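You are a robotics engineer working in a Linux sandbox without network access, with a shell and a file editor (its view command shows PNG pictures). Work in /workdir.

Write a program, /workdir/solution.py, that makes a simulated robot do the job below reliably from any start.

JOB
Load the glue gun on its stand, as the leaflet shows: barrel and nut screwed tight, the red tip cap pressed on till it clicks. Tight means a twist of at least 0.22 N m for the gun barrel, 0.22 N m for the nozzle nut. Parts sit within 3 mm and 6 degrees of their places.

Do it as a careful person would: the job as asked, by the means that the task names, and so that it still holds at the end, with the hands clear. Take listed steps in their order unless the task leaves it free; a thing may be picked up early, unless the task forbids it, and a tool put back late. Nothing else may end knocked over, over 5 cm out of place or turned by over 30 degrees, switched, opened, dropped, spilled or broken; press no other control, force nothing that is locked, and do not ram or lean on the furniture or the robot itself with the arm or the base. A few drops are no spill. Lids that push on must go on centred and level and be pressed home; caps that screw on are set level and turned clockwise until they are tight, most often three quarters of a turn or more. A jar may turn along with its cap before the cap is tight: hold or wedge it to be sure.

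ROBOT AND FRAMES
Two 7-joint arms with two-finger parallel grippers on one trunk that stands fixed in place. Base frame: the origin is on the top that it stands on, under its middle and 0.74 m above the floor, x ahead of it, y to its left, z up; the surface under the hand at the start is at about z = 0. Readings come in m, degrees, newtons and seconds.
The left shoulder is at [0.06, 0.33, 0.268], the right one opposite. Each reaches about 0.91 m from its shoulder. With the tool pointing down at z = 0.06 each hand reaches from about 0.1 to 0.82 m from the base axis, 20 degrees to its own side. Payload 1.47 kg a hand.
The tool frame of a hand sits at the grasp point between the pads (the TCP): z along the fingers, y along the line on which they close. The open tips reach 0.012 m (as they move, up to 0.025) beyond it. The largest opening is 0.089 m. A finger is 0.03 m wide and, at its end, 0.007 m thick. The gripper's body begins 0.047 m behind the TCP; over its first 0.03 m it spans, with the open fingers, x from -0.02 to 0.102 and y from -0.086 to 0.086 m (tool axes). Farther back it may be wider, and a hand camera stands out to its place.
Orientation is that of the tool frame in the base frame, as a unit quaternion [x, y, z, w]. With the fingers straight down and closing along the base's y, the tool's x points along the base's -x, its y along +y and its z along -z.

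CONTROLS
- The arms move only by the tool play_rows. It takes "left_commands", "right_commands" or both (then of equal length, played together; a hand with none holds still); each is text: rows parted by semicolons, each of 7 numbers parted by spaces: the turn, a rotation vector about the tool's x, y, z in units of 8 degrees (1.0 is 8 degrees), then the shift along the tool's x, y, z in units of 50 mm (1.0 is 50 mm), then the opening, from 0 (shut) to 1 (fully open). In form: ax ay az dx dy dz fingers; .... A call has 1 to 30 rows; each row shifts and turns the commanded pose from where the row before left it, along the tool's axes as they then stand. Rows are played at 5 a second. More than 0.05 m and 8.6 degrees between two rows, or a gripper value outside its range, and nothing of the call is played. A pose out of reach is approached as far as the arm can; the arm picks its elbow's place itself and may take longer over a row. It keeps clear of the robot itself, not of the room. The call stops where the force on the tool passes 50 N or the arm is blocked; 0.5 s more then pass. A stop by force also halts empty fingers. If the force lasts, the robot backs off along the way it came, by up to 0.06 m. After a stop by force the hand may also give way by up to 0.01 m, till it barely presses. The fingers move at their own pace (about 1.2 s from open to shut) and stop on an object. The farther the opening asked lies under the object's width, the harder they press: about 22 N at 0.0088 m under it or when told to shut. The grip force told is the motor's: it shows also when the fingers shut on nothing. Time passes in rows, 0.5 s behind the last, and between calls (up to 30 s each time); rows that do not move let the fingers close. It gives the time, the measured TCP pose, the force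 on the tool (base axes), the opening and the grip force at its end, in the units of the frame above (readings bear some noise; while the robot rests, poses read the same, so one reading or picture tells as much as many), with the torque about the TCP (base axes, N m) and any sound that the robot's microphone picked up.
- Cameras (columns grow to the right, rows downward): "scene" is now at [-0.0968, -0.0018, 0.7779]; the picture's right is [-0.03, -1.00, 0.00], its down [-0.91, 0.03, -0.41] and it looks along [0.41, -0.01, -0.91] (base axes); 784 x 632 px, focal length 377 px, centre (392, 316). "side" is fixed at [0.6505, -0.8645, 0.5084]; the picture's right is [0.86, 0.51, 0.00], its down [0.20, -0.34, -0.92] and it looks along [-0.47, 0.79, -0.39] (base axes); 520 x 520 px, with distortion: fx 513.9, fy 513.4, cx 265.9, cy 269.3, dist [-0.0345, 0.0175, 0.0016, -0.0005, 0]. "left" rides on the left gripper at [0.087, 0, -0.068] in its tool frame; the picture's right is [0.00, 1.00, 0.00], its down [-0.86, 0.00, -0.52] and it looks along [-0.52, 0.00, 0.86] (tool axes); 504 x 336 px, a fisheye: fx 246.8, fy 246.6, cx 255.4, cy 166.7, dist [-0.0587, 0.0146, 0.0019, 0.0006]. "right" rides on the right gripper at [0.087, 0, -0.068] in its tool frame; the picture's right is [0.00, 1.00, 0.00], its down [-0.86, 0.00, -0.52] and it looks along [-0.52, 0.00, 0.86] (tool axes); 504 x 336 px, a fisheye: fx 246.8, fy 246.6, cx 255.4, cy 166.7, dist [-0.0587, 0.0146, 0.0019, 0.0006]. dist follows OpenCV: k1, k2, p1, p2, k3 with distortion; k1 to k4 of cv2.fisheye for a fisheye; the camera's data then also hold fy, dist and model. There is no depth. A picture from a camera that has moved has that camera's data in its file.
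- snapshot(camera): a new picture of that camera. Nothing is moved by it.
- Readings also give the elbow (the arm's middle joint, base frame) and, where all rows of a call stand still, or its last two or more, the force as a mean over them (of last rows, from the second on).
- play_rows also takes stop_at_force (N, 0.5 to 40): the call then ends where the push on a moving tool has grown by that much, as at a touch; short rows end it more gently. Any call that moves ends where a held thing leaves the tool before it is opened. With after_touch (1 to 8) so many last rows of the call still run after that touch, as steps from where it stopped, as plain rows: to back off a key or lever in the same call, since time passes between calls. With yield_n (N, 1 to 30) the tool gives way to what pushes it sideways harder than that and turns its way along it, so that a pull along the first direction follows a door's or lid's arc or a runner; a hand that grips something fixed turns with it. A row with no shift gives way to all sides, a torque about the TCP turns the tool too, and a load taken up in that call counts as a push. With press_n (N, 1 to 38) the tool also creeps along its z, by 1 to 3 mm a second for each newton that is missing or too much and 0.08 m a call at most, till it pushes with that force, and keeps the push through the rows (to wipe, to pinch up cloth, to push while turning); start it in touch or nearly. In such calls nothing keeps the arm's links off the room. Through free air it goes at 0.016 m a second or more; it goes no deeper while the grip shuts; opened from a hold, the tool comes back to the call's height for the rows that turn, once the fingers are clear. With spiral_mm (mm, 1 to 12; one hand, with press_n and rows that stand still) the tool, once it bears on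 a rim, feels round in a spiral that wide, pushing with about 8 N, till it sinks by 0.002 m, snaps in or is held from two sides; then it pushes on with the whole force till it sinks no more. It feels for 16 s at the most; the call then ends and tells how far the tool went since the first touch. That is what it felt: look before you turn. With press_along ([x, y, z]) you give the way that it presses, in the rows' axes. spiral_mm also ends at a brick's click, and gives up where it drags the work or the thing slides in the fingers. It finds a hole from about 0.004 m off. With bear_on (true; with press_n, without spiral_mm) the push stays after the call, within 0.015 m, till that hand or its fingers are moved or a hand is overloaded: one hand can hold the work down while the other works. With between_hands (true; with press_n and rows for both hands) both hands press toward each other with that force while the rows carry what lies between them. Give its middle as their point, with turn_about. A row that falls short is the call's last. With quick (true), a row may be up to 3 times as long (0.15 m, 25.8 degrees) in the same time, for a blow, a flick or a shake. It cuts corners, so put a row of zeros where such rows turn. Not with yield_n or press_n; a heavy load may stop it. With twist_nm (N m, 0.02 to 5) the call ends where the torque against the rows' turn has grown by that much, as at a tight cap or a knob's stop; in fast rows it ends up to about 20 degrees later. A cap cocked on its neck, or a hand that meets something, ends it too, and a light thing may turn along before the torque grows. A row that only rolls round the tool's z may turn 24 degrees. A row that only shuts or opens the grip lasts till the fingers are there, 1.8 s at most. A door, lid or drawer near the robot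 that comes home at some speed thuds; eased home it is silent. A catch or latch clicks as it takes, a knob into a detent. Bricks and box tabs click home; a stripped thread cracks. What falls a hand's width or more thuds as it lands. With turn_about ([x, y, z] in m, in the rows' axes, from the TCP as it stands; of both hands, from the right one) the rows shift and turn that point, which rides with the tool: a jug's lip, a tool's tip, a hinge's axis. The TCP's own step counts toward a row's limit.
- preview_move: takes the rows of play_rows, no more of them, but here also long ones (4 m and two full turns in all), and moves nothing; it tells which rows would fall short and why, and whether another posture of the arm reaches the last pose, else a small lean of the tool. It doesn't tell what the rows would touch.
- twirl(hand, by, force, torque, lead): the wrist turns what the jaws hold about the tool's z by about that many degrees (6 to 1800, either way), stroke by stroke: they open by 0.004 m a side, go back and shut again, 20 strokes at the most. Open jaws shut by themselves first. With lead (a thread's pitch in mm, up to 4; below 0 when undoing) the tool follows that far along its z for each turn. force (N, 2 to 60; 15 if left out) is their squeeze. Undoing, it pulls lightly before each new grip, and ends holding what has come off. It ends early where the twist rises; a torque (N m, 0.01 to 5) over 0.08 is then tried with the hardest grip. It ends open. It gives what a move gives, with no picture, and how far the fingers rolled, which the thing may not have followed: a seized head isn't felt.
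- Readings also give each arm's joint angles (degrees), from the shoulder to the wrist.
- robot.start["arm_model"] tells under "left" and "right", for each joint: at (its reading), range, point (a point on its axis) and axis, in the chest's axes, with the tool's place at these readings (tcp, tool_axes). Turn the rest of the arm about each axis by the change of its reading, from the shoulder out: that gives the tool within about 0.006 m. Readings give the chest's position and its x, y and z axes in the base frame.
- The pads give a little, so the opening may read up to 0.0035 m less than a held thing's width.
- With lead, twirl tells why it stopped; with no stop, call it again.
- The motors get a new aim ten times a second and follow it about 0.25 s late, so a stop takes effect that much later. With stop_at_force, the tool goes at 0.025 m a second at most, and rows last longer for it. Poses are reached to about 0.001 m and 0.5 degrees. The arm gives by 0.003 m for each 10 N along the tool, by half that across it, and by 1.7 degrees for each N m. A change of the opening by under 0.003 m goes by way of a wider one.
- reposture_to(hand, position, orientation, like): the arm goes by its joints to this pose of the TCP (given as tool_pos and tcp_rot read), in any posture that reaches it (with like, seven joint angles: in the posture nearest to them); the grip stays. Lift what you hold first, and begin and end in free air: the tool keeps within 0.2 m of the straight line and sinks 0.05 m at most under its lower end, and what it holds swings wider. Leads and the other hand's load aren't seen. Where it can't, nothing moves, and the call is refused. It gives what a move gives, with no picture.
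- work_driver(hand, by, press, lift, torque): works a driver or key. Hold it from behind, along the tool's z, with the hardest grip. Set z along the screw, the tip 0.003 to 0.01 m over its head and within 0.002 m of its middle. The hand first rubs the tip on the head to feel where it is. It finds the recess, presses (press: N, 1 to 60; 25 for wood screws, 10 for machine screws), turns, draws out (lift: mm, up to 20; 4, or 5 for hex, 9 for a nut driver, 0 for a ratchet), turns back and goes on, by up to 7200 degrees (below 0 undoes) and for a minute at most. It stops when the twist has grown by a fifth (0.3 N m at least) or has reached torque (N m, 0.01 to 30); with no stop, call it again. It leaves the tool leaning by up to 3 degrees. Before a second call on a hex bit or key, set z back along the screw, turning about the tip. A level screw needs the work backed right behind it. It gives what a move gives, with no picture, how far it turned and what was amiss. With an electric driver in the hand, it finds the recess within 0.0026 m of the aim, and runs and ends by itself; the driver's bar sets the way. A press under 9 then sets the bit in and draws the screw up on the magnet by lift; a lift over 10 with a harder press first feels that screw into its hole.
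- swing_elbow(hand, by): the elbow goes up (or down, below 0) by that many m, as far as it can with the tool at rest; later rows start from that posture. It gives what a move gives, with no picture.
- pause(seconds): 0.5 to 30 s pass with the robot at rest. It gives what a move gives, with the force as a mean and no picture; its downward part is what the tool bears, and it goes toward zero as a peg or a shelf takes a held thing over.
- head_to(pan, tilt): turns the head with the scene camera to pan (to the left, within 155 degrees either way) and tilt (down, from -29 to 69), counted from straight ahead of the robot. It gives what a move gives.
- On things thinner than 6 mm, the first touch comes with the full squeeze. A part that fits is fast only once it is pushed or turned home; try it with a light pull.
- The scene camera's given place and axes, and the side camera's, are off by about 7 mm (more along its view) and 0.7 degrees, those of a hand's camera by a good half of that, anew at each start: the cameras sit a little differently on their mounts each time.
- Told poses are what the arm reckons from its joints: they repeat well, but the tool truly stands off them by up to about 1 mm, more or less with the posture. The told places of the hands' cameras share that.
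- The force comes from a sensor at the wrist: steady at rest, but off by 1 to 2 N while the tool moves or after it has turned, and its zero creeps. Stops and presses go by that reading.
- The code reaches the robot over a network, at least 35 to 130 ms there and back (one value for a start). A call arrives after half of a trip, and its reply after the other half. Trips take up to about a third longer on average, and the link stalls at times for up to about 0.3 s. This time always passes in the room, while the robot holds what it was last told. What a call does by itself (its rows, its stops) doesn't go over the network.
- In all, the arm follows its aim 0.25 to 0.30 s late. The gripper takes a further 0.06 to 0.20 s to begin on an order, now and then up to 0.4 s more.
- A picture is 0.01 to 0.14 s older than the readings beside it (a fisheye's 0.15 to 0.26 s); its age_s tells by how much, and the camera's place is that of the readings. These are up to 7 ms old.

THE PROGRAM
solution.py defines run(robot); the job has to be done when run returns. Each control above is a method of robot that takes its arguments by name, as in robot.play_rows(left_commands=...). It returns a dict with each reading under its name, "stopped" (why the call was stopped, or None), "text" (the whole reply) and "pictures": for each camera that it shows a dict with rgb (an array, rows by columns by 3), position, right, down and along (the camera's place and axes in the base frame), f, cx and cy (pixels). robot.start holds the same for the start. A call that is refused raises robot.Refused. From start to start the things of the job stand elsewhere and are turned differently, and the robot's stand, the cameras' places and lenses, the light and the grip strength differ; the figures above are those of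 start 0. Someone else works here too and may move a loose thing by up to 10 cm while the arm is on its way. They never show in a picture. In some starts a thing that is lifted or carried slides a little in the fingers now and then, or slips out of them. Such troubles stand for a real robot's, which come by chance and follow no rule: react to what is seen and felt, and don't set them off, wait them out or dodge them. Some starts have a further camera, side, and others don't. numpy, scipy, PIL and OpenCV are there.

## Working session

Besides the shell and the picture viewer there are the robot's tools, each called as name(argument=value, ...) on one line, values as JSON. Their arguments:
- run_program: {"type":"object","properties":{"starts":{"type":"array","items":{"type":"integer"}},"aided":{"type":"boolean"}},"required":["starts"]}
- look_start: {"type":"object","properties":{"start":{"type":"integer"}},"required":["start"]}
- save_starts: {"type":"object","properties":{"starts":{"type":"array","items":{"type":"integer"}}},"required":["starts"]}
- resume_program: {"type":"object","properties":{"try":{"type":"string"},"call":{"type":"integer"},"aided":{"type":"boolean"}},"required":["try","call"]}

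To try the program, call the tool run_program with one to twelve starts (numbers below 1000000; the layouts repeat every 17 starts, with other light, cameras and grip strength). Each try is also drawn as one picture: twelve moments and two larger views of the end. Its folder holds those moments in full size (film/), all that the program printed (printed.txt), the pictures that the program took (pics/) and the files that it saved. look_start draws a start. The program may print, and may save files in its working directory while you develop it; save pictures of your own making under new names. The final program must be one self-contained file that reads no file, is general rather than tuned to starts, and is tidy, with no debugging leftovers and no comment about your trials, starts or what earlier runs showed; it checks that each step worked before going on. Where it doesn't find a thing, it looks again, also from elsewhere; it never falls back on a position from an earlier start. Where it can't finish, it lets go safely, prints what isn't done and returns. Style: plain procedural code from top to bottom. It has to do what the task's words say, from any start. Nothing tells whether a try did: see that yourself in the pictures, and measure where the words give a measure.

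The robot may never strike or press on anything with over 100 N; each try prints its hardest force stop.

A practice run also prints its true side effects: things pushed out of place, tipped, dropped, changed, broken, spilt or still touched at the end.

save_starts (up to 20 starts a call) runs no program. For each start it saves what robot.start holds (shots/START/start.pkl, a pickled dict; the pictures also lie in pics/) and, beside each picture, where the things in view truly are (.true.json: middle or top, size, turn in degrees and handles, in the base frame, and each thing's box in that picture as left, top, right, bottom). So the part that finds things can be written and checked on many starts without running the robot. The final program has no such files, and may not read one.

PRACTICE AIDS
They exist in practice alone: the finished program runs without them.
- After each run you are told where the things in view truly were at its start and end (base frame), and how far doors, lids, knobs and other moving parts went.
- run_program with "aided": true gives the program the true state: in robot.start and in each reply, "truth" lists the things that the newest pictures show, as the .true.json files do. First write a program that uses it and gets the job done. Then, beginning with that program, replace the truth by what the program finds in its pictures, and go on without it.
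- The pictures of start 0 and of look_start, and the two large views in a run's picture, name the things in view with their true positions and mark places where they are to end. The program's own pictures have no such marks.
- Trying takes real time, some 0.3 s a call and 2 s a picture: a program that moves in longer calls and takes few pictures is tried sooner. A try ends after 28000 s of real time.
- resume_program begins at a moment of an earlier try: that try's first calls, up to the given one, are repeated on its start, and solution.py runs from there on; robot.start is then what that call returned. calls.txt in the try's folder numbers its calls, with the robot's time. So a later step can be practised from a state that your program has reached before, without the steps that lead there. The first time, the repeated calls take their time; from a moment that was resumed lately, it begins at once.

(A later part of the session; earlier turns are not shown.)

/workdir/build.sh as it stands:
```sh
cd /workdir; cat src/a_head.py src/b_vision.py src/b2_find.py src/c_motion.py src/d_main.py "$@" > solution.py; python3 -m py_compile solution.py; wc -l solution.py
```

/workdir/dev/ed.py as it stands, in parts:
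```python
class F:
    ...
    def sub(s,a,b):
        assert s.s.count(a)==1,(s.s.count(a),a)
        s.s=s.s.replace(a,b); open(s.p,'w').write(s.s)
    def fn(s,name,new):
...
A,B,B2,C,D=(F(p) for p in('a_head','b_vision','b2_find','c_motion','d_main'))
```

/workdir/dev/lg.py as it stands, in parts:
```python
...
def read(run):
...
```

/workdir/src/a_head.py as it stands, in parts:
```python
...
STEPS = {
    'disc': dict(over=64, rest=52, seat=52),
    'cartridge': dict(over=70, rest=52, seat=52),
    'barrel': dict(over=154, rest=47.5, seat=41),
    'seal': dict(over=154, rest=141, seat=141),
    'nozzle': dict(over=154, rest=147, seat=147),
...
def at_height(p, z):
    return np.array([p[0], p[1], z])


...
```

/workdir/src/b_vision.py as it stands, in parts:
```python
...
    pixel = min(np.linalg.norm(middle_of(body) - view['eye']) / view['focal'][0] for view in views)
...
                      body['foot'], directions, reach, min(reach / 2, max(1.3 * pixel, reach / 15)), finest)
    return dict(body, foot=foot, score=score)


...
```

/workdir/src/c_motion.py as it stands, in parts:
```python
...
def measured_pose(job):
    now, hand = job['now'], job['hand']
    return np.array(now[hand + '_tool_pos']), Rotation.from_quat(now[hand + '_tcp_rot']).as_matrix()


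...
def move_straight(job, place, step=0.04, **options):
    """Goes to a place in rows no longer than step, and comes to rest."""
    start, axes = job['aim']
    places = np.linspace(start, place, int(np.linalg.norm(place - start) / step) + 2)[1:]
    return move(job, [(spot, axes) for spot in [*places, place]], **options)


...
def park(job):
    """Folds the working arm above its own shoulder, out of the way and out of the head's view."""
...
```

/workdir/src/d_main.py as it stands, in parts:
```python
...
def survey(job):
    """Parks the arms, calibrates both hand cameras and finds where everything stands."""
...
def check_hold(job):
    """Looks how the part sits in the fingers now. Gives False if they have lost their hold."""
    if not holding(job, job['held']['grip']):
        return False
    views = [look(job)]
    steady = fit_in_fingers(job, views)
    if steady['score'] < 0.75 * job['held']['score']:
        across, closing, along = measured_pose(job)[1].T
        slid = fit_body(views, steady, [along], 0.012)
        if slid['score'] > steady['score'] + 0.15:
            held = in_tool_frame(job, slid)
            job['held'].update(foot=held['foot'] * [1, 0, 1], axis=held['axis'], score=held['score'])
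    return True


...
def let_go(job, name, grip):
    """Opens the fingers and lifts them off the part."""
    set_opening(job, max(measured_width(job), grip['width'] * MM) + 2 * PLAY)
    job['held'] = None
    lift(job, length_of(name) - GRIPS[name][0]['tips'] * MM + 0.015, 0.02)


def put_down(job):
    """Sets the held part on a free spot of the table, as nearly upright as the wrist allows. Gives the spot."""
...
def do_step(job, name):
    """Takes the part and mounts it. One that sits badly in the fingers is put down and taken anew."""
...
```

```bash
cd /workdir && cat src/b_vision.py src/b2_find.py
```

```text
# ---------------------------------------------------------------- pictures

def project(view, points):
    q = (points - view['eye']) @ view['axes']
    if view['dist'] is None:
        scale = 1 / np.maximum(q[..., 2], 0.02)
    else:
        off = np.hypot(q[..., 0], q[..., 1]) + 1e-9
        angle = np.arctan2(off, q[..., 2])
        scale = angle * np.polyval(view['dist'], angle * angle) / off
    return q[..., :2] * scale[..., None] * view['focal'] + view['centre']


def sample(image, pixels):
    return cv2.remap(image, pixels.astype(np.float32), None, cv2.INTER_LINEAR)


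def camera_of(picture):
    fisheye = picture.get('model') == 'fisheye'
    return dict(rgb=np.asarray(picture['rgb'], np.float32), eye=np.array(picture['position']),
                axes=np.column_stack([picture['right'], picture['down'], picture['along']]),
                focal=np.float32([picture['f'], picture.get('fy', picture['f'])]),
                centre=np.float32([picture['cx'], picture['cy']]),
                dist=np.float32([*picture['dist'][::-1], 1]) if fisheye else None)


def ramp(value, low, high):
    return np.clip((value - low) / (high - low), 0, 1)


def add_maps(view, free, table_points):
    """Adds edge directions and colour shares, both measured against the bare table."""
    view['free'] = free.astype(np.float32)
    pixels = project(view, table_points)[None]
    pixels = pixels[:, sample(view['free'], pixels)[0] > 0.9]
    if pixels.shape[1] < 10:
        pixels = np.argwhere(free)[None, ::97, ::-1]
    rgb = cv2.GaussianBlur(view['rgb'], (0, 0), 0.7)
    level = np.log(rgb / np.median(sample(rgb, pixels)[0], axis=0) * 0.9 + 0.1)
    light = level.mean(axis=2)
    red, blue = level[..., 0] - level[..., 1], level[..., 2] - level[..., 1]
    tint = np.hypot(red, blue)
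    warm = cv2.GaussianBlur(red / 2 - blue, (0, 0), 0.7)
    gleam = ramp(cv2.morphologyEx(light, cv2.MORPH_TOPHAT, np.ones((13, 13) if view['dist'] is None else (35, 35))), 0.1, 0.25)
    view['light'], view['warm'] = light, warm
    colours = dict(
        blue=ramp(blue - red, 0.4, 0.8) * ramp(blue, 0.1, 0.25),
        yellow=ramp(-blue, 0.35, 0.7) * ramp(-red, -0.6, -0.4) * ramp(red, -0.15, 0),
        red=ramp(red, 0.4, 0.7),
        green=ramp(-red, 0.12, 0.35) * ramp(-blue, 0.04, 0.2),
        black=ramp(-light, 0.4, 0.7) * ramp(-tint, -0.4, -0.25),
        cream=ramp(warm, 0.025, 0.065) * ramp(-tint, -0.35, -0.2) * ramp(light, -0.7, -0.4),
        pale=np.maximum(ramp(warm, 0.01, 0.035), 0.6 * gleam) * ramp(-tint, -0.2, -0.12) * ramp(light, -0.7, -0.4),
        table=ramp(-np.abs(warm), -0.035, -0.02) * ramp(-np.abs(light), -0.6, -0.4),
        grey=ramp(-tint, -0.2, -0.1) * ramp(-warm, -0.08, -0.04),
        any=np.ones_like(light))
    ink = cv2.morphologyEx(light, cv2.MORPH_BLACKHAT, np.ones((7, 7))) > 0.09
    paper = cv2.morphologyEx(colours['cream'] ** 2 * (light > -0.2), cv2.MORPH_CLOSE, np.ones((9, 9)))
    colours['print'] = cv2.morphologyEx(ink * paper, cv2.MORPH_CLOSE, np.ones((31, 31))) if view['dist'] is None else paper
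    view['colours'] = {name: share * view['free'] for name, share in colours.items()}
    du = cv2.Scharr(level, cv2.CV_32F, 1, 0) / 32
    dv = cv2.Scharr(level, cv2.CV_32F, 0, 1) / 32
    tensor = np.dstack([(du * du).sum(2), (du * dv).sum(2), (dv * dv).sum(2)])
    energy = tensor[..., 0] + tensor[..., 2]
    grain = 6 * np.median(sample(energy, pixels)) + 2e-4
    strongest = cv2.GaussianBlur(cv2.dilate(energy, np.ones((3, 3))), (0, 0), 0.8)
    view['edges'] = np.dstack([tensor * (free / (strongest + grain))[..., None], free]).astype(np.float32)
    view['busy'] = cv2.dilate(np.float32(energy * free > 2 * grain), np.ones((7, 7)))
    return view


def arm_joints(model, angles):
    """Places of an arm's joints and its TCP in the chest's axes."""
    points = np.array(model['point'] + [model['tcp']])
    axes = unit(np.array(model['axis']))
    for i, change in enumerate(np.subtract(angles, model['at'])):
        rotation = turn(axes[i], change)
        points[i:] = (points[i:] - points[i]) @ rotation.T + points[i]
        axes[i:] = axes[i:] @ rotation.T
    return points


def scene_view(picture, reading, arm_model):
    """The head camera's picture, with the robot's own body masked."""
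    view = camera_of(picture)
    limbs = [([0, 0, 0], [0, 0, 0.03], 0.05), ([0.035, 0, 0.08], [-0.03, 0, 0.08], 0.028)]
    for hand in SHOULDER:
        joints = arm_joints(arm_model[hand], reading[hand + '_joint angles']) + reading['chest position']
        chain = [at_height(joints[0], 0.01), *joints]
        limbs += [(a, b, 0.06) for a, b in zip(chain, chain[1:])]
    free = np.ones(view['rgb'].shape[:2], np.uint8)
    ball = unit(grid([-1, 0, 1], [-1, 0, 1], [-1, 0, 1]))
    for a, b, radius in limbs:
        hull = cv2.convexHull(project(view, np.vstack([a + ball * radius, b + ball * radius])).astype(np.int32))
        cv2.fillConvexPoly(free, hull, 0)
    return add_maps(view, free, grid(np.arange(0.08, 0.36, 0.01), np.arange(-0.22, 0.22, 0.01), [0]))


def hand_view(picture, reading, hand, mount, leaflet):
    """A hand camera's picture, with the fingers masked. mount corrects the camera's told place."""
    view = camera_of(picture)
    view['tool_axes'] = view['axes'] @ CAMERA_AXES.T
    view['tcp'] = np.array(reading[hand + '_tool_pos'])
    view.update(mounted(view, mount))
    width = reading[hand + '_gripper_width']
    tip, half = tip_reach(width), width / 2
    rows, columns = np.indices(view['rgb'].shape[:2])
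    free = (np.hypot(columns - view['centre'][0], rows - view['centre'][1]) < 0.98 * view['focal'][0]).astype(np.uint8)
    blocks = [grid([-0.015, 0.015], [half, half + 0.008], [tip, tip - 0.06]),
              grid([-0.015, 0.015], [half, half + 0.015], [tip - 0.02, tip - 0.06]),
              grid([-0.015, 0.018], [half, half + 0.024], [tip - 0.04, tip - 0.07]),
              grid([-0.015, 0.018], [half, half + 0.06], [tip - 0.055, tip - 0.08])]
    for block, side in itertools.product(blocks, (1, -1)):
        corners = (block * [1, side, 1]) @ view['tool_axes'].T + view['tcp']
        cv2.fillConvexPoly(free, cv2.convexHull(project(view, corners).round().astype(np.int32)), 0)
    free[int(0.915 * len(free)):] = 0
    free = cv2.erode(free, np.ones((3, 3)))
    span = np.linspace(-1, 1, 31) * (0.08 + 0.3 * view['tcp'][2])
    table = at_height(view['tcp'], 0) + grid(span, span, [0])
    return add_maps(view, free, table[~behind_leaflet(leaflet, table, view['eye'])])


def mounted(view, mount):
    return dict(view, eye=view['tcp'] + view['tool_axes'] @ (CAMERA_PLACE + mount[:3]),
                axes=view['tool_axes'] @ Rotation.from_rotvec(mount[3:]).as_matrix() @ CAMERA_AXES)


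def behind_leaflet(leaflet, points, eye):
    """Which points the leaflet hides from the eye, or lie beyond its back."""
    axes = turn(Z, leaflet['yaw']) @ turn(X, 90 - BOARD_LEAN)
    local, origin = (points - leaflet['foot']) @ axes, (eye - leaflet['foot']) @ axes
    crossing = local + (origin - local) * (local[:, 2:] / (local[:, 2:] - origin[2] + 1e-9))
    hidden = (local[:, 2] < 0.004) & (np.abs(crossing[:, 0]) < BOARD_HALF + 0.005)
    depth = (points - leaflet['foot']) @ turn(Z, leaflet['yaw'])[:, 1]
    return hidden | (depth > WALL_BEHIND) | ((depth > 0) & (np.abs(local[:, 0]) < BOARD_HALF))


# ---------------------------------------------------------------- matching shapes

def hidden_by(body, points, eye):
    outline = outline_of(body['name'])
    steps = np.arange(0.0015, outline[-1, 1] + 0.03, 0.002)[:, None, None]
    path = points + steps * unit(eye - points) - body['foot']
    height = path @ body['axis']
    radius = np.sqrt(np.maximum((path * path).sum(-1) - height ** 2, 0))
    wall = np.interp(height, outline[:, 1], outline[:, 0], left=0, right=0) - 0.0004
    return (radius < wall).any(axis=0)


def body_edges(body, eye, toward, side):
    """Points and tangents of a body's rims and of its outline as an eye sees it."""
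    shape, outline = SHAPES[body['name']], outline_of(body['name'])
    foot, axis = body['foot'], body['axis']
    spacing = max(radius_of(body['name']), length_of(body['name']) / 3) / 7

    def circle(radius, height):
        angle = np.linspace(0, 2 * np.pi, 2 * int(np.pi * radius / spacing) + 2, endpoint=False)[:, None]
        return (foot + height * axis + radius * (np.cos(angle) * toward + np.sin(angle) * side),
                np.cos(angle) * side - np.sin(angle) * toward)

    if 'bore' in shape:
        tube = (outline[0, 0] - shape['bore'] * MM) / 2
        core, tangents = circle(outline[0, 0] - tube, outline[-1, 1] / 2)
        out = tube * unit(np.cross(tangents, core - eye))
        return np.vstack([core + out, core - out]), np.vstack([tangents, tangents])
    pieces = [circle(radius, height) for radius, height in [*outline, *np.array(shape.get('rings', [])) * MM]]
    above, distance = (eye - foot) @ axis, (eye - foot) @ toward + 1e-9
    for (r0, h0), (r1, h1) in zip(outline, outline[1:]):
        cosine = (r0 + (r1 - r0) * (above - h0) / (h1 - h0)) / distance if h1 > h0 else 1
        for sign in (1, -1) if abs(cosine) < 1 else ():
            out = cosine * toward + sign * np.sqrt(1 - cosine ** 2) * side
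            a, b = foot + h0 * axis + r0 * out, foot + h1 * axis + r1 * out
            line = np.linspace(a, b, int((h1 - h0) / spacing) + 3)[1:-1]
            pieces.append((line, np.tile(unit(b - a), (len(line), 1))))
    points, tangents = (np.vstack(part) for part in zip(*pieces))
    seen = ~hidden_by(body, points, eye)
    return points[seen], tangents[seen]


def body_pattern(body, eye):
    """What a body shows to an eye: edge points with tangents, points on it and points round it."""
    shape, outline = SHAPES[body['name']], outline_of(body['name'])
    foot, axis = body['foot'], body['axis']
    side = unit(np.cross(axis, eye - foot))
    toward = np.cross(side, axis)
    points, tangents = body_edges(body, eye, toward, side)

    height, angle = grid(np.linspace(outline[0, 1], outline[-1, 1], 8)[1:-1], np.arange(8) * np.pi / 4).T
    radius = np.interp(height, outline[:, 1], outline[:, 0])
    radius = (radius + shape['bore'] * MM) / 2 if 'bore' in shape else 0.65 * radius
    inside = foot + np.outer(height, axis) + np.outer(radius * np.cos(angle), toward) + np.outer(radius * np.sin(angle), side)

    sight = unit(middle_of(body) - eye)
    angle = np.linspace(0, 2 * np.pi, 25)[:, None]
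    outward = np.cos(angle) * side + np.sin(angle) * np.cross(sight, side)
    hull = points[(unit(points - eye) @ outward.T).argmax(axis=0)] + 0.005 * outward
    run = np.r_[0, np.cumsum(np.linalg.norm(np.diff(hull, axis=0), axis=1))]
    around = np.column_stack([np.interp(np.linspace(0, run[-1], 32), run, hull[:, k]) for k in range(3)])
    return dict(points=points, tangents=tangents, inside=inside, around=around, colour=body.get('colour', shape['colour']))


def line_pattern(lines, spacing, inside, around, colour):
    points = [np.linspace(a, b, int(np.linalg.norm(b - a) / spacing) + 3)[1:-1] for a, b in lines]
    tangents = [np.tile(unit(p[-1] - p[0]), (len(p), 1)) for p in points]
    return dict(points=np.vstack(points), tangents=np.vstack(tangents), inside=inside, around=around, colour=colour)


def match_terms(view, pattern, shifts):
    """How well a pattern's edges and its colour fit the picture at each of the shifts."""
    points = pattern['points']
    tu, tv = unit(project(view, points + pattern['tangents'] * MM) - project(view, points)).T
    weights = np.column_stack([tv * tv - tu * tu, -4 * tu * tv, tu * tu - tv * tv])
    found = sample(view['edges'], project(view, points + shifts[:, None]))
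    edges = (found[..., :3] * weights).sum(axis=(1, 2)) / np.maximum(found[..., 3].sum(axis=1), 0.6 * len(points))
    share = view['colours'][pattern['colour']]
    pixels = project(view, pattern['inside'] + shifts[:, None])
    inside = sample(share, pixels).mean(axis=1) / np.maximum(sample(view['free'], pixels).mean(axis=1), 0.6)
    around = sample(share, project(view, pattern['around'] + shifts[:, None])).mean(axis=1)
    return edges, inside, around


def match(view, pattern, shifts):
    """About 1 where the picture shows the pattern; faint colours count for more."""
    edges, inside, around = match_terms(view, pattern, shifts)
    if pattern['colour'] in ('grey', 'any'):
        return 2.2 * edges * ramp(inside, 0.2, 0.7)
    gain = 1.5 if pattern['colour'] in ('pale', 'cream') else 1
    return gain * edges * ramp(inside, 0, 0.6) + 0.4 * (inside - around)


def fit(views, pattern_at, foot, directions, reach, step, finest):
    """Slides a pattern along the directions, on ever finer grids. Gives its place and score."""
    while True:
        span = np.arange(-round(reach / step), round(reach / step) + 1) * step
        shifts = grid(*[span] * len(directions)) @ np.array(directions)
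        scores = np.mean([match(view, pattern_at(foot, view['eye']), shifts) for view in views], axis=0)
        foot = foot + shifts[scores.argmax()]
        if step <= finest:
            return foot, scores.max()
        reach, step = step, step / 3


def fit_body(views, body, directions, reach, finest=0.0002):
    pixel = min(np.linalg.norm(middle_of(body) - view['eye']) / view['focal'][0] for view in views)
    foot, score = fit(views, lambda foot, eye: body_pattern(dict(body, foot=foot), eye),
                      body['foot'], directions, reach, min(reach / 2, max(1.3 * pixel, reach / 15)), finest)
    return dict(body, foot=foot, score=score)


def best_of(candidates):
    return max(candidates, key=lambda candidate: candidate['score'], default=dict(score=0))


def ranked(candidates):
    return sorted(candidates, key=lambda candidate: -candidate['score'])


def fit_turned(views, body, directions, pivots, angles=(12, 6, 3, 1.5)):
    """Fits a body's turn about the pivots along with its place."""
    best = fit_body(views, body, directions, 0.003)
    for angle, pivot in itertools.product(angles, pivots):
        tries = [body_at(body['name'], middle_of(best), turn(pivot, by) @ best['axis']) for by in (angle, -angle)]
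        best = best_of([best] + [fit_body(views, other, directions, 0.003) for other in tries])
    return best


def fit_fixture(views, pattern_of, guess, reach, yaws):
    """Fits the place and the turn of the leaflet or the rack."""
    fits = []
    for yaw in guess['yaw'] + np.array(yaws):
        foot, score = fit(views, lambda foot, eye: pattern_of(foot, yaw, eye), guess['foot'], [X, Y], reach, 0.0025, MM)
        fits.append(dict(foot=foot, yaw=yaw, score=score))
    return best_of(fits)


# ---------------------------------------------------------------- finding things in pictures

def leaflet_pattern(foot, yaw, eye=None):
    w, h = BOARD_HALF, BOARD_LENGTH
    lines = [[(-w, 0), (w, 0)], [(-w, h), (w, h)], [(-w, 0), (-w, h)], [(w, 0), (w, h)]]
    lines += [[(-w, up), (w, up)] for up in (0.090, 0.176, 0.263)]
    lines += [[(across, low), (across, 0.263)] for across, low in ((-0.1015, 0.09), (0, 0.01), (0.1015, 0.09))]
    inside = board_points(yaw, grid(np.linspace(-0.19, 0.19, 8), np.linspace(0.02, 0.28, 6)))
    around = np.vstack([grid(np.linspace(-w, w, 12), [-0.02], [0]) @ turn(Z, yaw).T,
                        board_points(yaw, grid([-w - 0.025, w + 0.025], np.linspace(0.02, 0.28, 6))),
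                        board_points(yaw, grid(np.linspace(-w, w, 6), [h + 0.025]))])
    return line_pattern(foot + board_points(yaw, lines), 0.015, foot + inside, foot + around, 'print')


def find_leaflet(view):
    """The leaflet is the pale, printed board. Gives the middle of its lower edge and its turn."""
    places = grid(np.arange(0.1, 0.85, 0.015), np.arange(-0.7, 0.7, 0.015), [0])
    guesses = []
    for yaw in range(-175, 0, 5):
        pattern = leaflet_pattern(np.zeros(3), yaw)
        inside, around = (sample(view['colours']['print'], project(view, pattern[key] + places[:, None])).mean(axis=1)
                          for key in ('inside', 'around'))
        guesses.append(dict(foot=places[(inside - around).argmax()], yaw=yaw, score=(inside - around).max()))
    return best_of(fit_fixture([view], leaflet_pattern, guess, 0.045, range(-2, 3)) for guess in ranked(guesses)[:5])


def tiles_showing(views, colour, height, leaflet, near=None, rings=2):
    """Middles of the table's tiles over which some view shows edges and this colour."""
    tiles = grid(np.arange(-0.12, 0.85, TILE), np.arange(-0.78, 0.8, TILE), [0])
    if near is not None:
        tiles = at_height(near, 0) + grid(np.arange(-rings, rings + 1), np.arange(-rings, rings + 1), [0]) * TILE
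    span = np.linspace(-0.5, 0.5, 21) * TILE
    offsets = grid(span, span, [0])
    showing = np.zeros(len(tiles), bool)
    for view in views:
        share = sample(view['colours'][colour] * view['busy'], project(view, tiles[:, None] + offsets + height * Z))
        table = sample(view['colours']['table'], project(view, tiles[:, None] + 2 * offsets))
        steep = np.linalg.norm(tiles - view['eye'], axis=1) < 2 * view['eye'][2]
        showing |= (share.sum(axis=1) > 2) & (table.mean(axis=1) > 0.2) & steep
    return tiles[showing & ((tiles - leaflet['foot']) @ turn(Z, leaflet['yaw'])[:, 1] < WALL_BEHIND)]


def rack_pattern(foot, yaw, eye):
    """The rack is black all over, so a side that faces the eye shows only its lower edge."""
    corners = np.array([[1, 1, 1], [1, -1, 1], [-1, -1, 1], [-1, 1, 1]])
    sides = np.stack([corners, np.roll(corners, -1, axis=0)], axis=1).astype(float)
    outward = sides.mean(axis=1) * (X + Y)
    sides[(outward * ((eye - foot) @ turn(Z, yaw) - outward * RACK)).sum(axis=1) > 0, :, 2] = 0
    rim = np.linspace(sides[:, 0], sides[:, 1], 7)[1:-1].reshape(-1, 3)
    sides, inside, around = (foot + (points * (RACK + margin * (X + Y))) @ turn(Z, yaw).T
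                             for points, margin in ((sides, 0), (rim, -0.004), (rim, 0.009)))
    return line_pattern(sides, 0.005, inside, around, 'black')


def seeing(views, points, leaflet, share=0.6):
    """The views that show so large a share of the points."""
    return [view for view in views if np.mean(sample(view['free'], project(view, points)[None])[0]
                                              * ~behind_leaflet(leaflet, points, view['eye'])) > share]


def find_rack(view, leaflet):
    rough = best_of(fit_fixture([view], rack_pattern, dict(foot=spot, yaw=leaflet['yaw']), TILE / 2, range(0, 180, 15))
                    for spot in tiles_showing([view], 'black', RACK[2], leaflet))
    return fit_fixture([view], rack_pattern, rough, 0.005, range(-7, 8)) if rough['score'] else rough


def resting_poses(name, spot, fallen):
    """The ways a part can rest with its middle over a spot of the table."""
    half = length_of(name) / 2
    if fallen:
        lying = turn(Y, SHAPES[name].get('dip', 0)) @ X
        middle = at_height(spot, radius_of(name) * lying[0] + half * lying[2])
        poses = [body_at(name, middle, turn(Z, yaw) @ lying) for yaw in range(0, 360, 10 if half > 0.03 else 20)]
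        return poses if name == 'seal' else poses + [body_at(name, at_height(spot, half), -Z)]
    if name == 'seal':
        leaning = [body_at(name, at_height(spot, RACK[2] + 0.008), turn(Z, yaw) @ turn(Y, 30) @ Z) for yaw in range(0, 360, 45)]
        return [body_at(name, at_height(spot, floor + half), Z) for floor in (0, RACK[2], RACK_POST)] + leaning
    return [body_at(name, at_height(spot, half), Z)]


def search(views, name, leaflet, fallen=False, near=None, rings=2):
    """What looks most like this part over each tile of the table, roughly fitted, the best first."""
    height = RACK[2] if name == 'seal' else radius_of(name) if fallen else 0.6 * length_of(name)
    found = []
    for tile in tiles_showing(views, SHAPES[name]['colour'], height, leaflet, near, rings):
        some = seeing(views, tile + grid([-0.02, 0, 0.02], [-0.02, 0, 0.02], [height]), leaflet, 0.3)
        found += ranked(fit_body(some, body, [X, Y], 0.55 * TILE, finest=0.003) for body in resting_poses(name, tile, fallen) if some)[:4]
    return distinct(body for body in found if body['score'] > 0.15)


def distinct(bodies):
    """The best first, without those that repeat a better one."""
    kept = []
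    for body in ranked(bodies):
        if all(np.linalg.norm(middle_of(body) - middle_of(other)) > 0.008 or body['axis'] @ other['axis'] < 0.7 for other in kept):
            kept.append(body)
    return kept


def refit(views, body, leaflet, reach=0.004):
    """Slides and turns a part on what it rests on, in those views that show it."""
    some = seeing(views, body_points(body), leaflet)
    body = fit_body(some, body, [X, Y], reach) if some else dict(body, score=0)
    return fit_turned(some, body, [X, Y], [Z], (6, 3, 1.5)) if body['score'] > 0.25 and abs(body['axis'][2]) < 0.5 else body


# ---------------------------------------------------------------- calibrating on the stand

def screw_map(view, place, reach, step):
    """How much each spot round a place looks like a screw head: a dark socket in a bright ring."""
    span = np.arange(-round(reach / step), round(reach / step) + 1) * step
    spots = (place + grid(span, span, [0])).reshape(len(span), len(span), 3)
    pixels = project(view, spots)
    light = sample(view['light'], pixels)
    socket = cv2.GaussianBlur(light, (0, 0), 1.9 * MM / step) - cv2.GaussianBlur(light, (0, 0), 1.1 * MM / step)
    return spots, socket * cv2.erode(sample(view['free'], pixels), np.ones((9, 9)))


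def sight_screws(views, stand):
    """Finds the stand's turn and, for each view and screw, the screw's pixel."""
    maps = [cv2.dilate(screw_map(view, at_height(stand, SCREWS[0, 2]), 0.11, MM / 2)[1], np.ones((11, 11)))
            for view in views]
    shifts = grid(np.arange(-35, 36), np.arange(-35, 36), [0]) * MM

    def scores_at(yaw):
        cells = ((0.11 + SCREWS @ turn(Z, yaw).T + shifts[:, None]) * 2 / MM).round().astype(int)
        return np.array([np.sort(socket[cells[..., 0], cells[..., 1]])[:, :2].sum(axis=1) for socket in maps])

    yaw = max(range(180), key=lambda yaw: scores_at(yaw).max(axis=1).sum())
    marks = []
    for view, shift in zip(views, shifts[scores_at(yaw).argmax(axis=1)]):
        for screw in SCREWS:
            spots, socket = screw_map(view, stand + shift + turn(Z, yaw) @ screw, 0.0115, MM / 10)
            spots, socket = spots[65:-65, 65:-65].reshape(-1, 3), socket[65:-65, 65:-65].ravel()
            if socket.max() > 0.01:
                marks.append((view, screw, project(view, spots[socket.argmax()])))
    return yaw, marks


def solve_mount(views, stand):
    """Gives the camera's mounting error and the stand's pose, or None if the screws don't agree."""
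    yaw, marks = sight_screws(views, stand)

    def misses(x):
        place, rotation = at_height(x[6:8], 0), turn(Z, x[8])
        seen = [project(mounted(view, x[:6]), place + rotation @ screw) - pixel for view, screw, pixel in marks]
        return np.concatenate([x[:3] / 0.05, x[3:6] / 0.05, *seen])

    x = np.r_[np.zeros(6), stand[:2], yaw]
    for loss in ('soft_l1', 'cauchy'):
        x = least_squares(misses, x, loss=loss, f_scale=0.4, x_scale='jac').x
    agreeing = (np.linalg.norm(misses(x)[6:].reshape(-1, 2), axis=1) < 1).sum()
    foot = at_height(x[6:8], 0)

    def brass(yaw):
        inlet = foot + (INLET + grid([-0.002, 0.002], [-0.008, 0, 0.008], [0])) @ turn(Z, yaw).T
        return sum(sample(view['colours']['yellow'], project(mounted(view, x[:6]), inlet)[None]).sum() for view in views)

    return (x[:6], dict(foot=foot, yaw=max(x[8], x[8] + 180, key=brass))) if agreeing >= 15 else None
```

```bash
cd /workdir && cat dev/logger.py dev/drops.py dev/s.sh dev/tr.sh dev/full.py dev/ed.py dev/elbow.py; ls runs; df -h /workdir | tail -1
```

```text
import pickle as _pickle, time as _time
_run = run
_NM={'disc':'pusher disc','cartridge':'short glue cartridge','barrel':'gun barrel','seal':'neck seal','nozzle':'bead nozzle','nut':'nozzle nut','cap':'tip cap'}
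_T=open('trace.txt','w')
def _p(*a): print(*a,file=_T,flush=True)
def _s(x):
    if isinstance(x,dict):
        if 'robot' in x: return ''
        if 'rgb' in x: return 'view'
        if 'cost' in x: return '<%s %s roll %.0f pitch %.0f bank %.0f cost %.1f room %.0f %s>'%(x['hand'],_s(x['place']),wrap(angles_of(x['axes'])[0]-easy_yaw(x['hand'],x['place'])),*angles_of(x['axes'])[1:],x['cost'],x['room']*1000,'w%g p%g'%(x['grip']['width'],x['play']*1000) if 'grip' in x else '')
        return '{'+' '.join(('' if k in('name','foot') else k+':')+_s(v) for k,v in x.items() if k!='grip' and not(k=='axis' and v[2]>.99999))+'}'
    if isinstance(x,np.ndarray): return '['+' '.join('%.1f'%(v*1000) for v in x.ravel())+']'
    if isinstance(x,(list,tuple)): return '('+','.join(_s(v) for v in x[:2])+('..%d'%len(x) if len(x)>2 else '')+')'
    if isinstance(x,(float,np.floating)): return '%.4g'%x
    return str(x)
class _Log:
    def __init__(s, robot):
        s._r = robot; s.start = robot.start; s.Refused = robot.Refused; s._f = open('log.pkl', 'wb'); s.n = 0; s.t=0
        s._put('start', {}, robot.start)
    def _put(s, n, k, r):
        r = dict(r); r['pictures'] = {c: dict(p, rgb=cv2.imencode('.png', p['rgb'])[1]) for c, p in r.get('pictures', {}).items()}
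        if _G.get('job'): r['job']={a:b for a,b in _G['job'].items() if a not in('robot','now')}
        _pickle.dump((n, k, r), s._f); s._f.flush()
    def __getattr__(s, n):
        def call(**k):
            r = getattr(s._r, n)(**k); s._put(n, k, r); s.n += 1; s.t=r.get('time',s.t)
            h=_G['job']['hand']
            if n=='preview_move' and 'short' in r['text']: _p('    #%d'%s.n,r['text'][:170])
            if n=='snapshot': _p('    #%d picture'%s.n,k['camera'])
            if h and (n=='swing_elbow' or 'out of reach' in r['text'] or r.get('stopped') or r.get('heard') or n=='twirl' or 'press_n' in k or 'stop_at_force' in k): _p('    #%d t=%.0f'%(s.n,s.t),n,{a:b for a,b in k.items() if 'comm' not in a},_s(np.array(r[h+'_tool_pos'])),'F',r[h+'_wrist_force'],'w',r[h+'_gripper_width'],r[h+'_grasp_force'],str(r['stopped'])[:90],'HEARD '+str(r['heard']) if 'heard' in r else '',r.get('fingers rolled',''),'OUT OF REACH'*('out of reach' in r['text']))
            return r
        return call
_G={}
def _wrap(n):
    f=globals()[n]
    def g(*a,**k):
        if isinstance(a[0],dict) and 'robot' in a[0]: _G['job']=a[0]
        t0=_time.process_time(); r=f(*a,**k); L=_G['log']; job=_G['job']
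        if n!='select_hand':
            _p('#%d t=%.0f'%(L.n,L.t),n,' '.join(_s(x) for x in a if not isinstance(x,list)),'->',_s(r),'| held '+_s(job['held']) if n in('take','check_hold') else _s(job['loose'].get(a[1])) if n=='inspect' else '\n'.join(['']+[_s(job[q]) for q in('leaflet','rack','stand by','mount')]+[_s(b) for b in job['loose'].values()]) if n=='survey' else '','cpu %.0f'%(_time.process_time()-t0))
        return r
    globals()[n]=g
for _n in 'select_hand survey settle inspect locate choose take check_hold put_down lower_home screw_tight height_on_gun do_step'.split(): _wrap(_n)
def run(robot):
    _G['log']=_Log(robot)
    _run(_G['log'])


_bring=bring_to_gun
_dropped=set()
_DROP=globals().get('_DROP',list(STEPS))
def bring_to_gun(job):
    name=job['held']['name']
    if name in _dropped or name not in _DROP: return _bring(job)
    _dropped.add(name)
    rng=np.random.default_rng(int(abs(job['mount']['left'][0])*1e7)+len(_dropped))
    global travel
    _travel=travel
    def t(job,place,axes):
        R=route(job,place,axes)
        far=rng.choice([0,0,0.012,0.03,0.05,0.06])
        k=next(i for i,(p,a) in enumerate(R) if from_gun(job,p)<0.1)
        a=rng.uniform(0,6.28); p=place+far*np.array([np.cos(a),np.sin(a),0])
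        _travel(job,p,axes)
        w=measured_width(job); set_opening(job,min(w+0.02,FULL_OPEN)); lift(job,0.05); set_opening(job,0)
        _p('DROPPED',name,far)
        return False
    travel=t
    try: return _bring(job)
    finally: travel=_travel
# short trace: s.sh run start from to
sh dev/tr.sh $1 $2 $3 $4 ${5:-165} | grep -v "settle\|SHORT\|check_hold\|lower_home\|sf: [45]}.* [0-9.]*$" | awk '{k=$3; if(k=="choose"){c=$0; next} if(c!=""){print c; c=""} print}' | sed 's/ t=[0-9]*//; s/  */ /g; s/bank -*0 //; s/\.[0-9]\([] ]\)/\1/g'
# tr.sh run start from to
awk -v a=$3 -v b=$4 '{ if (match($0,/#[0-9]+/)) n=substr($0,RSTART+1,RLENGTH-1)+0; if (n>=a && n<=b) print }' /workdir/runs/$(printf %03d $1)_start$2/trace.txt | grep -v " picture " | sed -e "s/play_rows //; s/'stop_at_force'/sf/; s/stopped in row//; s/the force on the tool changed by as much as was asked.*/TOUCH/; s/  *cpu [0-9]$//; s/ None *$//" | sed -e "s/hand would fall short/SHORT/; s/(1 is at the shoulder)//; s/; another posture.*//" | cut -c1-${5:-190}
import sys,pickle,json,glob,os,time
sys.path.insert(0,'/workdir/dev')
exec(open('/workdir/dev/off.py').read())
for f in ('c_motion','d_main'):
    exec(compile(open(f'/workdir/src/{f}.py').read(),f'/workdir/src/{f}.py','exec'))
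def at(L,i):
    """job state, reading and truth at call i"""
    now=L[0][2];T={t['name']:t for t in now.get('truth',[])}
    for n,k,r in L[1:i+1]:
        if 'left_tool_pos' in r: now=r
        T.update({t['name']:t for t in r.get('truth',[])})
    job=dict(L[i][2]['job'],now=now)
    return job,T
def view_at(L,i):
    job,T=at(L,i); n,k,r=L[i]; c=k['camera']
    if c=='scene':
        v=scene_view(r['pictures'][c],job['now'],L[0][2]['arm_model']); return dict(v,eye=v['eye']+job['head error'])
    return hand_view(r['pictures'][c],job['now'],c,job['mount'].get(c,np.zeros(6)),job['leaflet'])
def run_dir(r,s=None):
    return glob.glob(f'/workdir/runs/{r:03d}_start{"*" if s is None else s}')[0]
_lg=open('/workdir/dev/logger.py').read(); exec(_lg[_lg.index('def _s'):_lg.index('class _Log')])
def show(job,b,n=3):
    t=time.time(); O=grasp_options(job,b); print(_s(b),len(O),'%.1fs'%(time.time()-t))
    for o in sorted(O,key=lambda o:o['cost'])[:n]: print('  ',_s(o),_s(dict(foot=(b['foot']-o['place'])@o['axes'])),'%.0f %d'%next_pitch(dict(b,axis=b['axis']@o['axes'],grip=o['grip'])))

class F:
    def __init__(s,p): s.p='/workdir/src/'+p+'.py'; s.s=open(s.p).read()
    def sub(s,a,b):
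        assert s.s.count(a)==1,(s.s.count(a),a)
        s.s=s.s.replace(a,b); open(s.p,'w').write(s.s)
    def fn(s,name,new):
        i=s.s.index('def %s('%name); j=s.s.find('\n\n\n',i)
        s.s=s.s[:i]+new.strip('\n')+(s.s[j:] if j>0 else '\n'); open(s.p,'w').write(s.s)
A,B,B2,C,D=(F(p) for p in('a_head','b_vision','b2_find','c_motion','d_main'))
exec(open('/workdir/dev/full.py').read())
import pickle
def light(run):
    L=[];f=open(run+'/log.pkl','rb')
    while True:
        try: n,k,r=pickle.load(f)
        except Exception: break
        r['pictures']={}; L.append((n,k,r))
    return L
def el(L,a,b):
  for i,(n,k,r) in enumerate(L):
    if a<=i<=b and 'left_elbow' in r and i and r['job']['hand']:
        h=r['job']['hand']; lf=L[-1][2]['job']['leaflet']; e=np.array(r[h+'_elbow']); p=np.array(r[h+'_tool_pos'])
        an=np.array(angles_of(Rotation.from_quat(r[h+'_tcp_rot']).as_matrix())); an[0]=wrap(an[0]-easy_yaw(h,p))
        print(i,n[:4],h[0],(p*1000).round(),an.round(),'J',np.round(r[h+'_joint angles']),'elbow',(e*1000).round(),'depth %.0f'%((e-lf['foot'])@turn(Z,lf['yaw'])[:,1]*1000))
if __name__=='__main__' and len(sys.argv)>4:
    el(light(run_dir(int(sys.argv[1]),int(sys.argv[2]))),int(sys.argv[3]),int(sys.argv[4]))
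003_start3
004_start3
005_start3
006_start3
007_start3
008_start0
008_start14
008_start16
008_start8
009_start1
009_start10
009_start11
009_start12
009_start13
009_start2
009_start3
009_start32
009_start4
009_start5
009_start6
009_start9
010_start3
011_start0
011_start12
011_start14
011_start2
012_start17
012_start18
012_start19
012_start25
012_start28
012_start31
/dev/vda        252G  2.4G   79G   3% /
```

```bash
cd /workdir && cat > /tmp/e.py <<'E'
exec(open('dev/ed.py').read())
B.sub("view['light'], view['warm'] = light, warm","view['light'] = light")
D.sub("""        across, closing, along = measured_pose(job)[1].T
        slid = fit_body(views, steady, [along], 0.012)""","""        slid = fit_body(views, steady, [measured_pose(job)[1][:, 2]], 0.012)""")
D.fn('run','''
def withdraw(job):
    """Sets down what is still held, if need be right where the hand is, and takes the arm out of the way."""
    if job['held']:
        try:
            put_down(job)
        except (RuntimeError, job['robot'].Refused):
            move_straight(job, at_height(job['aim'][0], 0.02), 0.004, stop_at_force=3)
            let_go(job, job['held']['name'], job['held']['grip'])
    try:
        park(job)
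    except job['robot'].Refused:
        print('The arm stays raised where it is.')


def run(robot):
    job = {'robot': robot, 'now': robot.start, 'heard': '', 'bumps': 0, 'hand': None, 'held': None, 'step': None,
           'head error': np.zeros(3), 'mount': {}, 'stand by': {}, 'loose': {}, 'fitted': []}
    try:
        survey(job)
        for name in STEPS:
            do_step(job, name)
        print('The glue gun is loaded.')
    except (RuntimeError, robot.Refused) as trouble:
        print('Stopped: %s. Not done: %s.' % (trouble, ', '.join(name for name in STEPS if name not in job['fitted'])))
    withdraw(job)
''')
E
python3 /tmp/e.py && sh build.sh dev/logger.py
```

```text
1371 solution.py
```

run_program(starts=[0,2,14,6], aided=true)

```text
start 0: the program ran to its end; ended at 574 s after 238 calls; force stops 0; side effects: none; picture: runs/013_start0/film.png
truly, at the start (base frame, m): pusher disc middle [0.275, -0.24, 0.009], turned 161.0 degrees; short glue cartridge middle [0.201, 0.069, 0.051], turned 149.0 degrees; neck seal middle [0.472, -0.192, 0.021], turned -57.0 degrees; bead nozzle middle [0.431, -0.132, 0.034], turned 26.0 degrees; gun barrel middle [0.127, -0.159, 0.05], turned 91.0 degrees; nozzle nut middle [0.369, -0.034, 0.015], turned 4.0 degrees; tip cap middle [0.353, -0.279, 0.01], turned -79.0 degrees; leaflet middle [0.543, 0.029, 0.133], turned -51.0 degrees
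truly, at the end (base frame, m): pusher disc middle [0.282, -0.115, 0.061], turned 154.0 degrees; short glue cartridge middle [0.282, -0.115, 0.103], turned 102.0 degrees; neck seal middle [0.282, -0.115, 0.144], turned 172.0 degrees; bead nozzle middle [0.282, -0.115, 0.181], turned 148.0 degrees; gun barrel middle [0.281, -0.115, 0.091], turned 30.0 degrees; nozzle nut middle [0.281, -0.115, 0.147], turned 118.0 degrees; tip cap middle [0.282, -0.115, 0.213], turned -15.0 degrees
The glue gun is loaded.

start 2: the program ran to its end; ended at 524 s after 208 calls; force stops 0; side effects: none; picture: runs/013_start2/film.png
truly, at the start (base frame, m): pusher disc middle [0.391, -0.08, 0.009], turned -102.0 degrees; short glue cartridge middle [0.144, -0.212, 0.051], turned 131.0 degrees; neck seal middle [0.482, -0.208, 0.015], turned -46.0 degrees; bead nozzle middle [0.349, -0.031, 0.034], turned 64.0 degrees; gun barrel middle [0.19, 0.036, 0.05], turned 3.0 degrees; nozzle nut middle [0.535, -0.325, 0.015], turned 168.0 degrees; tip cap middle [0.369, -0.185, 0.01], turned 144.0 degrees; leaflet middle [0.503, 0.086, 0.133], turned -43.0 degrees
truly, at the end (base frame, m): pusher disc middle [0.282, -0.114, 0.061], turned -47.0 degrees; short glue cartridge middle [0.282, -0.115, 0.103], turned 34.0 degrees; neck seal middle [0.281, -0.115, 0.144], turned -96.0 degrees; bead nozzle middle [0.281, -0.115, 0.181], turned 84.0 degrees; gun barrel middle [0.281, -0.115, 0.091], turned -53.0 degrees; nozzle nut middle [0.281, -0.115, 0.147], turned 56.0 degrees; tip cap middle [0.281, -0.115, 0.213], turned -120.0 degrees
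The glue gun is loaded.

start 14: the program ran to its end; ended at 877 s after 356 calls; force stops 0; side effects: none; picture: runs/013_start14/film.png
truly, at the start (base frame, m): pusher disc middle [0.156, 0.197, 0.009], turned -159.0 degrees; short glue cartridge middle [0.189, -0.229, 0.051], turned 45.0 degrees; neck seal middle [0.471, -0.196, 0.015], turned -52.0 degrees; bead nozzle middle [0.156, -0.066, 0.008], turned 56.0 degrees; gun barrel middle [0.21, 0.029, 0.05], turned -44.0 degrees; nozzle nut middle [0.402, -0.075, 0.015], turned -90.0 degrees; tip cap middle [0.47, -0.286, 0.01], turned -109.0 degrees; leaflet middle [0.506, 0.086, 0.133], turned -46.0 degrees
truly, at the end (base frame, m): pusher disc middle [0.281, -0.114, 0.061], turned -72.0 degrees; short glue cartridge middle [0.281, -0.114, 0.103], turned 50.0 degrees; neck seal middle [0.281, -0.114, 0.144], turned 146.0 degrees; bead nozzle middle [0.281, -0.115, 0.181], turned 113.0 degrees; gun barrel middle [0.281, -0.115, 0.091], turned -90.0 degrees; nozzle nut middle [0.281, -0.115, 0.147], turned 89.0 degrees; tip cap middle [0.281, -0.115, 0.213], turned -115.0 degrees
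The glue gun is loaded.

start 6: the program ran to its end; ended at 664 s after 277 calls; force stops 0; side effects: none; picture: runs/013_start6/film.png
truly, at the start (base frame, m): pusher disc middle [0.261, -0.171, 0.009], turned 66.0 degrees; short glue cartridge middle [0.46, -0.026, 0.051], turned 65.0 degrees; neck seal middle [0.398, -0.252, 0.027], turned -90.0 degrees; bead nozzle middle [0.35, -0.191, 0.034], turned -61.0 degrees; gun barrel middle [0.368, 0.228, 0.05], turned -16.0 degrees; nozzle nut middle [0.211, -0.252, 0.015], turned -146.0 degrees; tip cap middle [0.451, -0.127, 0.01], turned 160.0 degrees; leaflet middle [0.621, -0.055, 0.133], turned -89.0 degrees
truly, at the end (base frame, m): pusher disc middle [0.318, -0.08, 0.061], turned 61.0 degrees; short glue cartridge middle [0.318, -0.08, 0.103], turned 42.0 degrees; neck seal middle [0.318, -0.08, 0.144], turned -2.0 degrees; bead nozzle middle [0.318, -0.08, 0.181], turned 18.0 degrees; gun barrel middle [0.318, -0.08, 0.091], turned -30.0 degrees; nozzle nut middle [0.318, -0.08, 0.147], turned 84.0 degrees; tip cap middle [0.318, -0.08, 0.213], turned 104.0 degrees
The glue gun is loaded.
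```

```bash
cd /workdir && sh dev/s.sh 13 14 40 400 150 | cut -c1-150
```

```text
#44 inspect nozzle [155 -67 6] -> True {nozzle [182 -85 10] axis:[-818 562 -121] score:1.003} cpu 22
#44 locate nozzle view -> None cpu 52
#44 survey ->
{[439 19 0] yaw:-45 score:0.2239}
{[479 -199 0] yaw:-44 score:0.6206}
{left:{[281 -114 0] yaw:314.5} right:{[280 -115 0] yaw:315.3}}
{left:[-6 0 12 -3 -1 0] right:[0 -1 -5 -6 5 1]}
{disc [155 197 0] score:0.7866}
{cap [469 -286 0] score:0.8361}
{nut [402 -75 0] score:1.045}
{seal [473 -199 12] score:0.6334}
{cartridge [188 -229 0] score:0.8742}
{barrel [209 28 0] score:0.5899}
{nozzle [182 -85 10] axis:[-818 562 -121] score:1.003} cpu 68
#52 choose -> <left [155 199 30] roll 14 pitch 25 cost 9 room 37 w34 p7>
#58 take disc -> True | held {disc [15 0 25] axis:[-422 -0 -906] score:1.153}
#59 choose -> <left [308 37 30] roll 30 pitch 25 cost 4 room 21 >
 #61 {sf: 3} [308 36 30] F [-0.1, 0.2, 0] w 0.0348 27 16 (left hand): TOUCH
#63 put_down -> [311 35 8]
#69 inspect disc [311 35 8] -> True {disc [310 36 0] score:1.174}
#74 choose -> <left [310 37 26] roll -80 pitch 0 cost 1 room 21 w34 p7>
#80 take disc -> True | held {disc [-0 -0 25] axis:[0 0 -1000] score:1.429}
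#81 choose -> <left [281 -115 77] roll 0 pitch 0 cost 1 room 23 >
 #85 {sf: 8} [281 -115 77] F [-1.0, 1.6, 7] w 0.0345 27.9
#88 height_on_gun disc -> -0.0009778
#88 do_step disc -> None cpu 18
#96 choose -> <right [198 -228 68] roll -26 pitch 25 cost 9 room 44 w39 p7>
#102 take cartridge -> True | held {cartridge [19 -0 65] axis:[-421 0 -906] score:0.6247}
#103 choose -> <right [320 -330 68] roll -29 pitch 25 cost 1 room 75 >
 #105 {sf: 3} [319 -330 68] F [0.2, 0.1, 0] w 0.0393 26 16 (right hand): TOUCH
#107 put_down -> [310 -325 51]
#113 inspect cartridge [310 -325 51] -> True {cartridge [311 -325 0] score:1.103}
#118 choose -> <right [312 -326 70] roll -1 pitch 0 cost 0 room 87 w39 p7>
#124 take cartridge -> True | held {cartridge [-0 0 70] axis:[2 0 -1000] score:0.8723}
#125 choose -> <right [281 -114 122] roll -0 pitch 0 cost 0 room 58 >
 #129 {sf: 8} [281 -113 122] F [-0.6, -1.1, 0] w 0.0396 28 14 (right hand): TOUCH
#132 height_on_gun cartridge -> -0.0009233
#132 do_step cartridge -> None cpu 20
#137 choose -> <right [210 28 82] roll 33 pitch 0 cost 0 room 57 w51 p7>
#143 take barrel -> True | held {barrel [0 0 82] axis:[0 -0 -1000] score:1.012}
#144 choose -> <right [280 -116 123] roll 0 pitch 0 cost 0 room 72 >
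 #145 {} [246 -43 173] F [-1.1, 0.0, -0] w 0 15 9 (right hand): the held thing left the tool; the commanded pose is now the 
#151 inspect barrel [246 -43 173] -> True {barrel [229 -18 0] score:0.932}
#156 choose -> <right [230 -18 82] roll 9 pitch 0 cost 0 room 33 w51 p7>
#162 take barrel -> True | held {barrel [-0 0 82] axis:[2 -0 -1000] score:1.002}
#163 choose -> <right [281 -115 123] roll 0 pitch 0 cost 0 room 72 >
 #167 {sf: 8} [282 -113 132] F [0.0, 0.5, -0] w 0.0512 27 30 (right hand): TOUCH
 #168 {'press_n': 15} [282 -113 128] F [-5.0, -5.0, 14] w 0.0512 28.0
 #169 twirl {'hand': 'right', 'by': 900, 'force': 20, 'torque': 0.3, 'lead': 2} [281 -114 124] F [2.1, 2.2, 1] w 0.0647 0 None 900
 #170 twirl {'hand': 'right', 'by': 900, 'force': 20, 'torque': 0.3, 'lead': 2} [281 -114 124] F [0.5, 0.4, 0] w 0.0653 0 the twist
#170 screw_tight -> True
#173 height_on_gun barrel -> 0.0004864
#173 do_step barrel -> None cpu 20
#184 choose -> <right [474 -202 38] roll -67 pitch 0 cost 11 room 4 w21 p7>
#190 take seal -> True | held {seal [-6 -0 26] axis:[-0 0 -1000] score:0.7415}
#191 choose -> <right [286 -110 167] roll 0 pitch 0 cost 0 room 112 >
 #195 {sf: 8} [285 -109 177] F [-0.5, -0.4, 0] w 0.022 27 7 (right hand): TOUCH
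 #196 {'press_n': 15} [286 -109 172] F [-3.8, -5.8, 14] w 0.022 28.0
 #197 {'press_n': 15, 'spiral_mm': 4} [284 -112 166] F [-0.1, 0.2, 0] w 0.022 28 10 (right hand): it sank and bears again, or is h
#200 height_on_gun seal -> 0.001335
#200 do_step seal ->
#205 choose -> <right [163 -73 30] roll 77 pitch -5 cost 34 room 21 w12 p7>
#211 take nozzle -> True | held {nozzle [-25 0 17] axis:[978 0 205] score:0.4653}
#212 choose -> <right [341 -313 33] roll -92 pitch -12 cost 5 room 54 >
 #215 {sf: 3} [340 -314 31] F [-0.2, 0.1, 0] w 0.0123 28 17 (right hand): TOUCH
#217 put_down -> [340 -326 9]
#223 inspect nozzle [340 -326 9] -> True {nozzle [337 -290 10] axis:[26 -992 -121] score:1.029} cpu 10
#228 choose -> <right [339 -335 26] roll 93 pitch -60 cost 16 room 15 w12 p7>
#234 take nozzle -> True | held {nozzle [8 0 46] axis:[-604 -0 -796] score:0.9144}
#235 choose -> <right [329 -335 43] roll -28 pitch 37 cost 2 room 23 >
 #236 {} [334 -335 73] F [-0.7, -1.7, 3] w 0 19 22 (right hand): the held thing left the tool; the commanded pose is now th 
#238 put_down -> [322 -338 53]
#244 inspect nozzle [322 -338 53] -> True {nozzle [331 -337 10] axis:[-818 -562 -121] score:1.027} cpu 13
#251 choose -> <right [311 -350 30] roll 39 pitch 5 cost 33 room 54 w12 p7>
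#257 take nozzle -> True | held {nozzle [24 0 17] axis:[-977 -0 210] score:0.9679}
#258 choose -> <right [317 -314 33] roll 58 pitch 12 cost 4 room 52 >
 #260 {sf: 3} [317 -315 31] F [-0.3, -0.4, 0] w 0.0123 28 17 (right hand): TOUCH
#262 put_down -> [311 -326 9]
#268 inspect nozzle [311 -326 9] -> True {nozzle [327 -293 10] axis:[-450 -884 -121] score:1.006} cpu 10
#273 choose -> <right [307 -334 26] roll 64 pitch -60 cost 15 room 15 w12 p7>
#279 take nozzle -> True | held {nozzle [9 0 47] axis:[-603 -0 -797] score:0.8515}
#280 choose -> <right [329 -335 43] roll -28 pitch 37 cost 2 room 24 >
 #281 swing_elbow {'hand': 'right', 'by': 0.1} [307 -334 26] F [-0.1, -0.1, 0] w 0.012 27 None OUT OF REACH
 #284 {sf: 3} [328 -335 43] F [0.0, -0.3, 0] w 0.012 27 14 (right hand): TOUCH
#286 put_down -> [310 -325 34]
 #291 swing_elbow {'hand': 'right', 'by': 0.1} [309 -325 159] F [0.9, 1.2, -2] w 0.0884 0 None OUT OF REACH
#293 inspect nozzle [310 -325 34] -> True {nozzle [310 -325 0] score:0.8861}
#298 choose -> <right [310 -326 43] roll -1 pitch 0 cost 0 room 68 w12 p7>
#304 take nozzle -> True | held {nozzle [1 0 43] axis:[0 0 -1000] score:0.6509}
#305 choose -> <right [280 -116 191] roll 0 pitch 0 cost 0 room 135 >
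 #309 {sf: 8} [280 -115 190] F [-0.4, -0.3, 0] w 0.0123 27 9 (right hand): TOUCH
 #310 {'press_n': 20} [280 -114 190] F [-6.5, -5.7, 20] w 0.0123 27.6
#313 height_on_gun nozzle -> 0.000536
#313 do_step nozzle -> None cpu 61
#318 choose -> <right [402 -75 30] roll -27 pitch 0 cost 1 room 31 w34 p7>
#324 take nut -> True | held {nut [0 0 30] axis:[0 -0 -1000] score:1.362}
#325 choose -> <right [280 -115 162] roll -0 pitch 0 cost 0 room 108 >
 #329 {sf: 8} [281 -114 170] F [-0.2, -0.1, 0] w 0.0331 27 22 (right hand): TOUCH
 #330 twirl {'hand': 'right', 'by': 900, 'force': 20, 'torque': 0.3, 'lead': 2} [280 -114 168] F [2.1, 2.2, 1] w 0.0497 0 None 900
 #331 twirl {'hand': 'right', 'by': 900, 'force': 20, 'torque': 0.3, 'lead': 2} [280 -114 168] F [0.0, 0.2, -0] w 0.0501 0 the twis
#331 screw_tight -> True
#334 height_on_gun nut -> 0.0004403
#334 do_step nut ->
#339 choose -> <right [469 -286 28] roll 44 pitch 0 cost 0 room 33 w13 p7>
#345 take cap -> True | held {cap [-0 -0 28] axis:[1 0 -1000] score:0.6821}
#346 choose -> <right [281 -114 231] roll -0 pitch 0 cost 0 room 171 >
 #350 {sf: 8} [281 -114 232] F [-0.3, -0.9, 1] w 0.0137 28 11 (right hand): TOUCH
 #351 {'press_n': 25} [282 -112 226] F [-7.1, -7.4, 24] w 0.0137 28 None HEARD snap 
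#354 height_on_gun cap -> 0.0002658
#354 do_step cap ->
```

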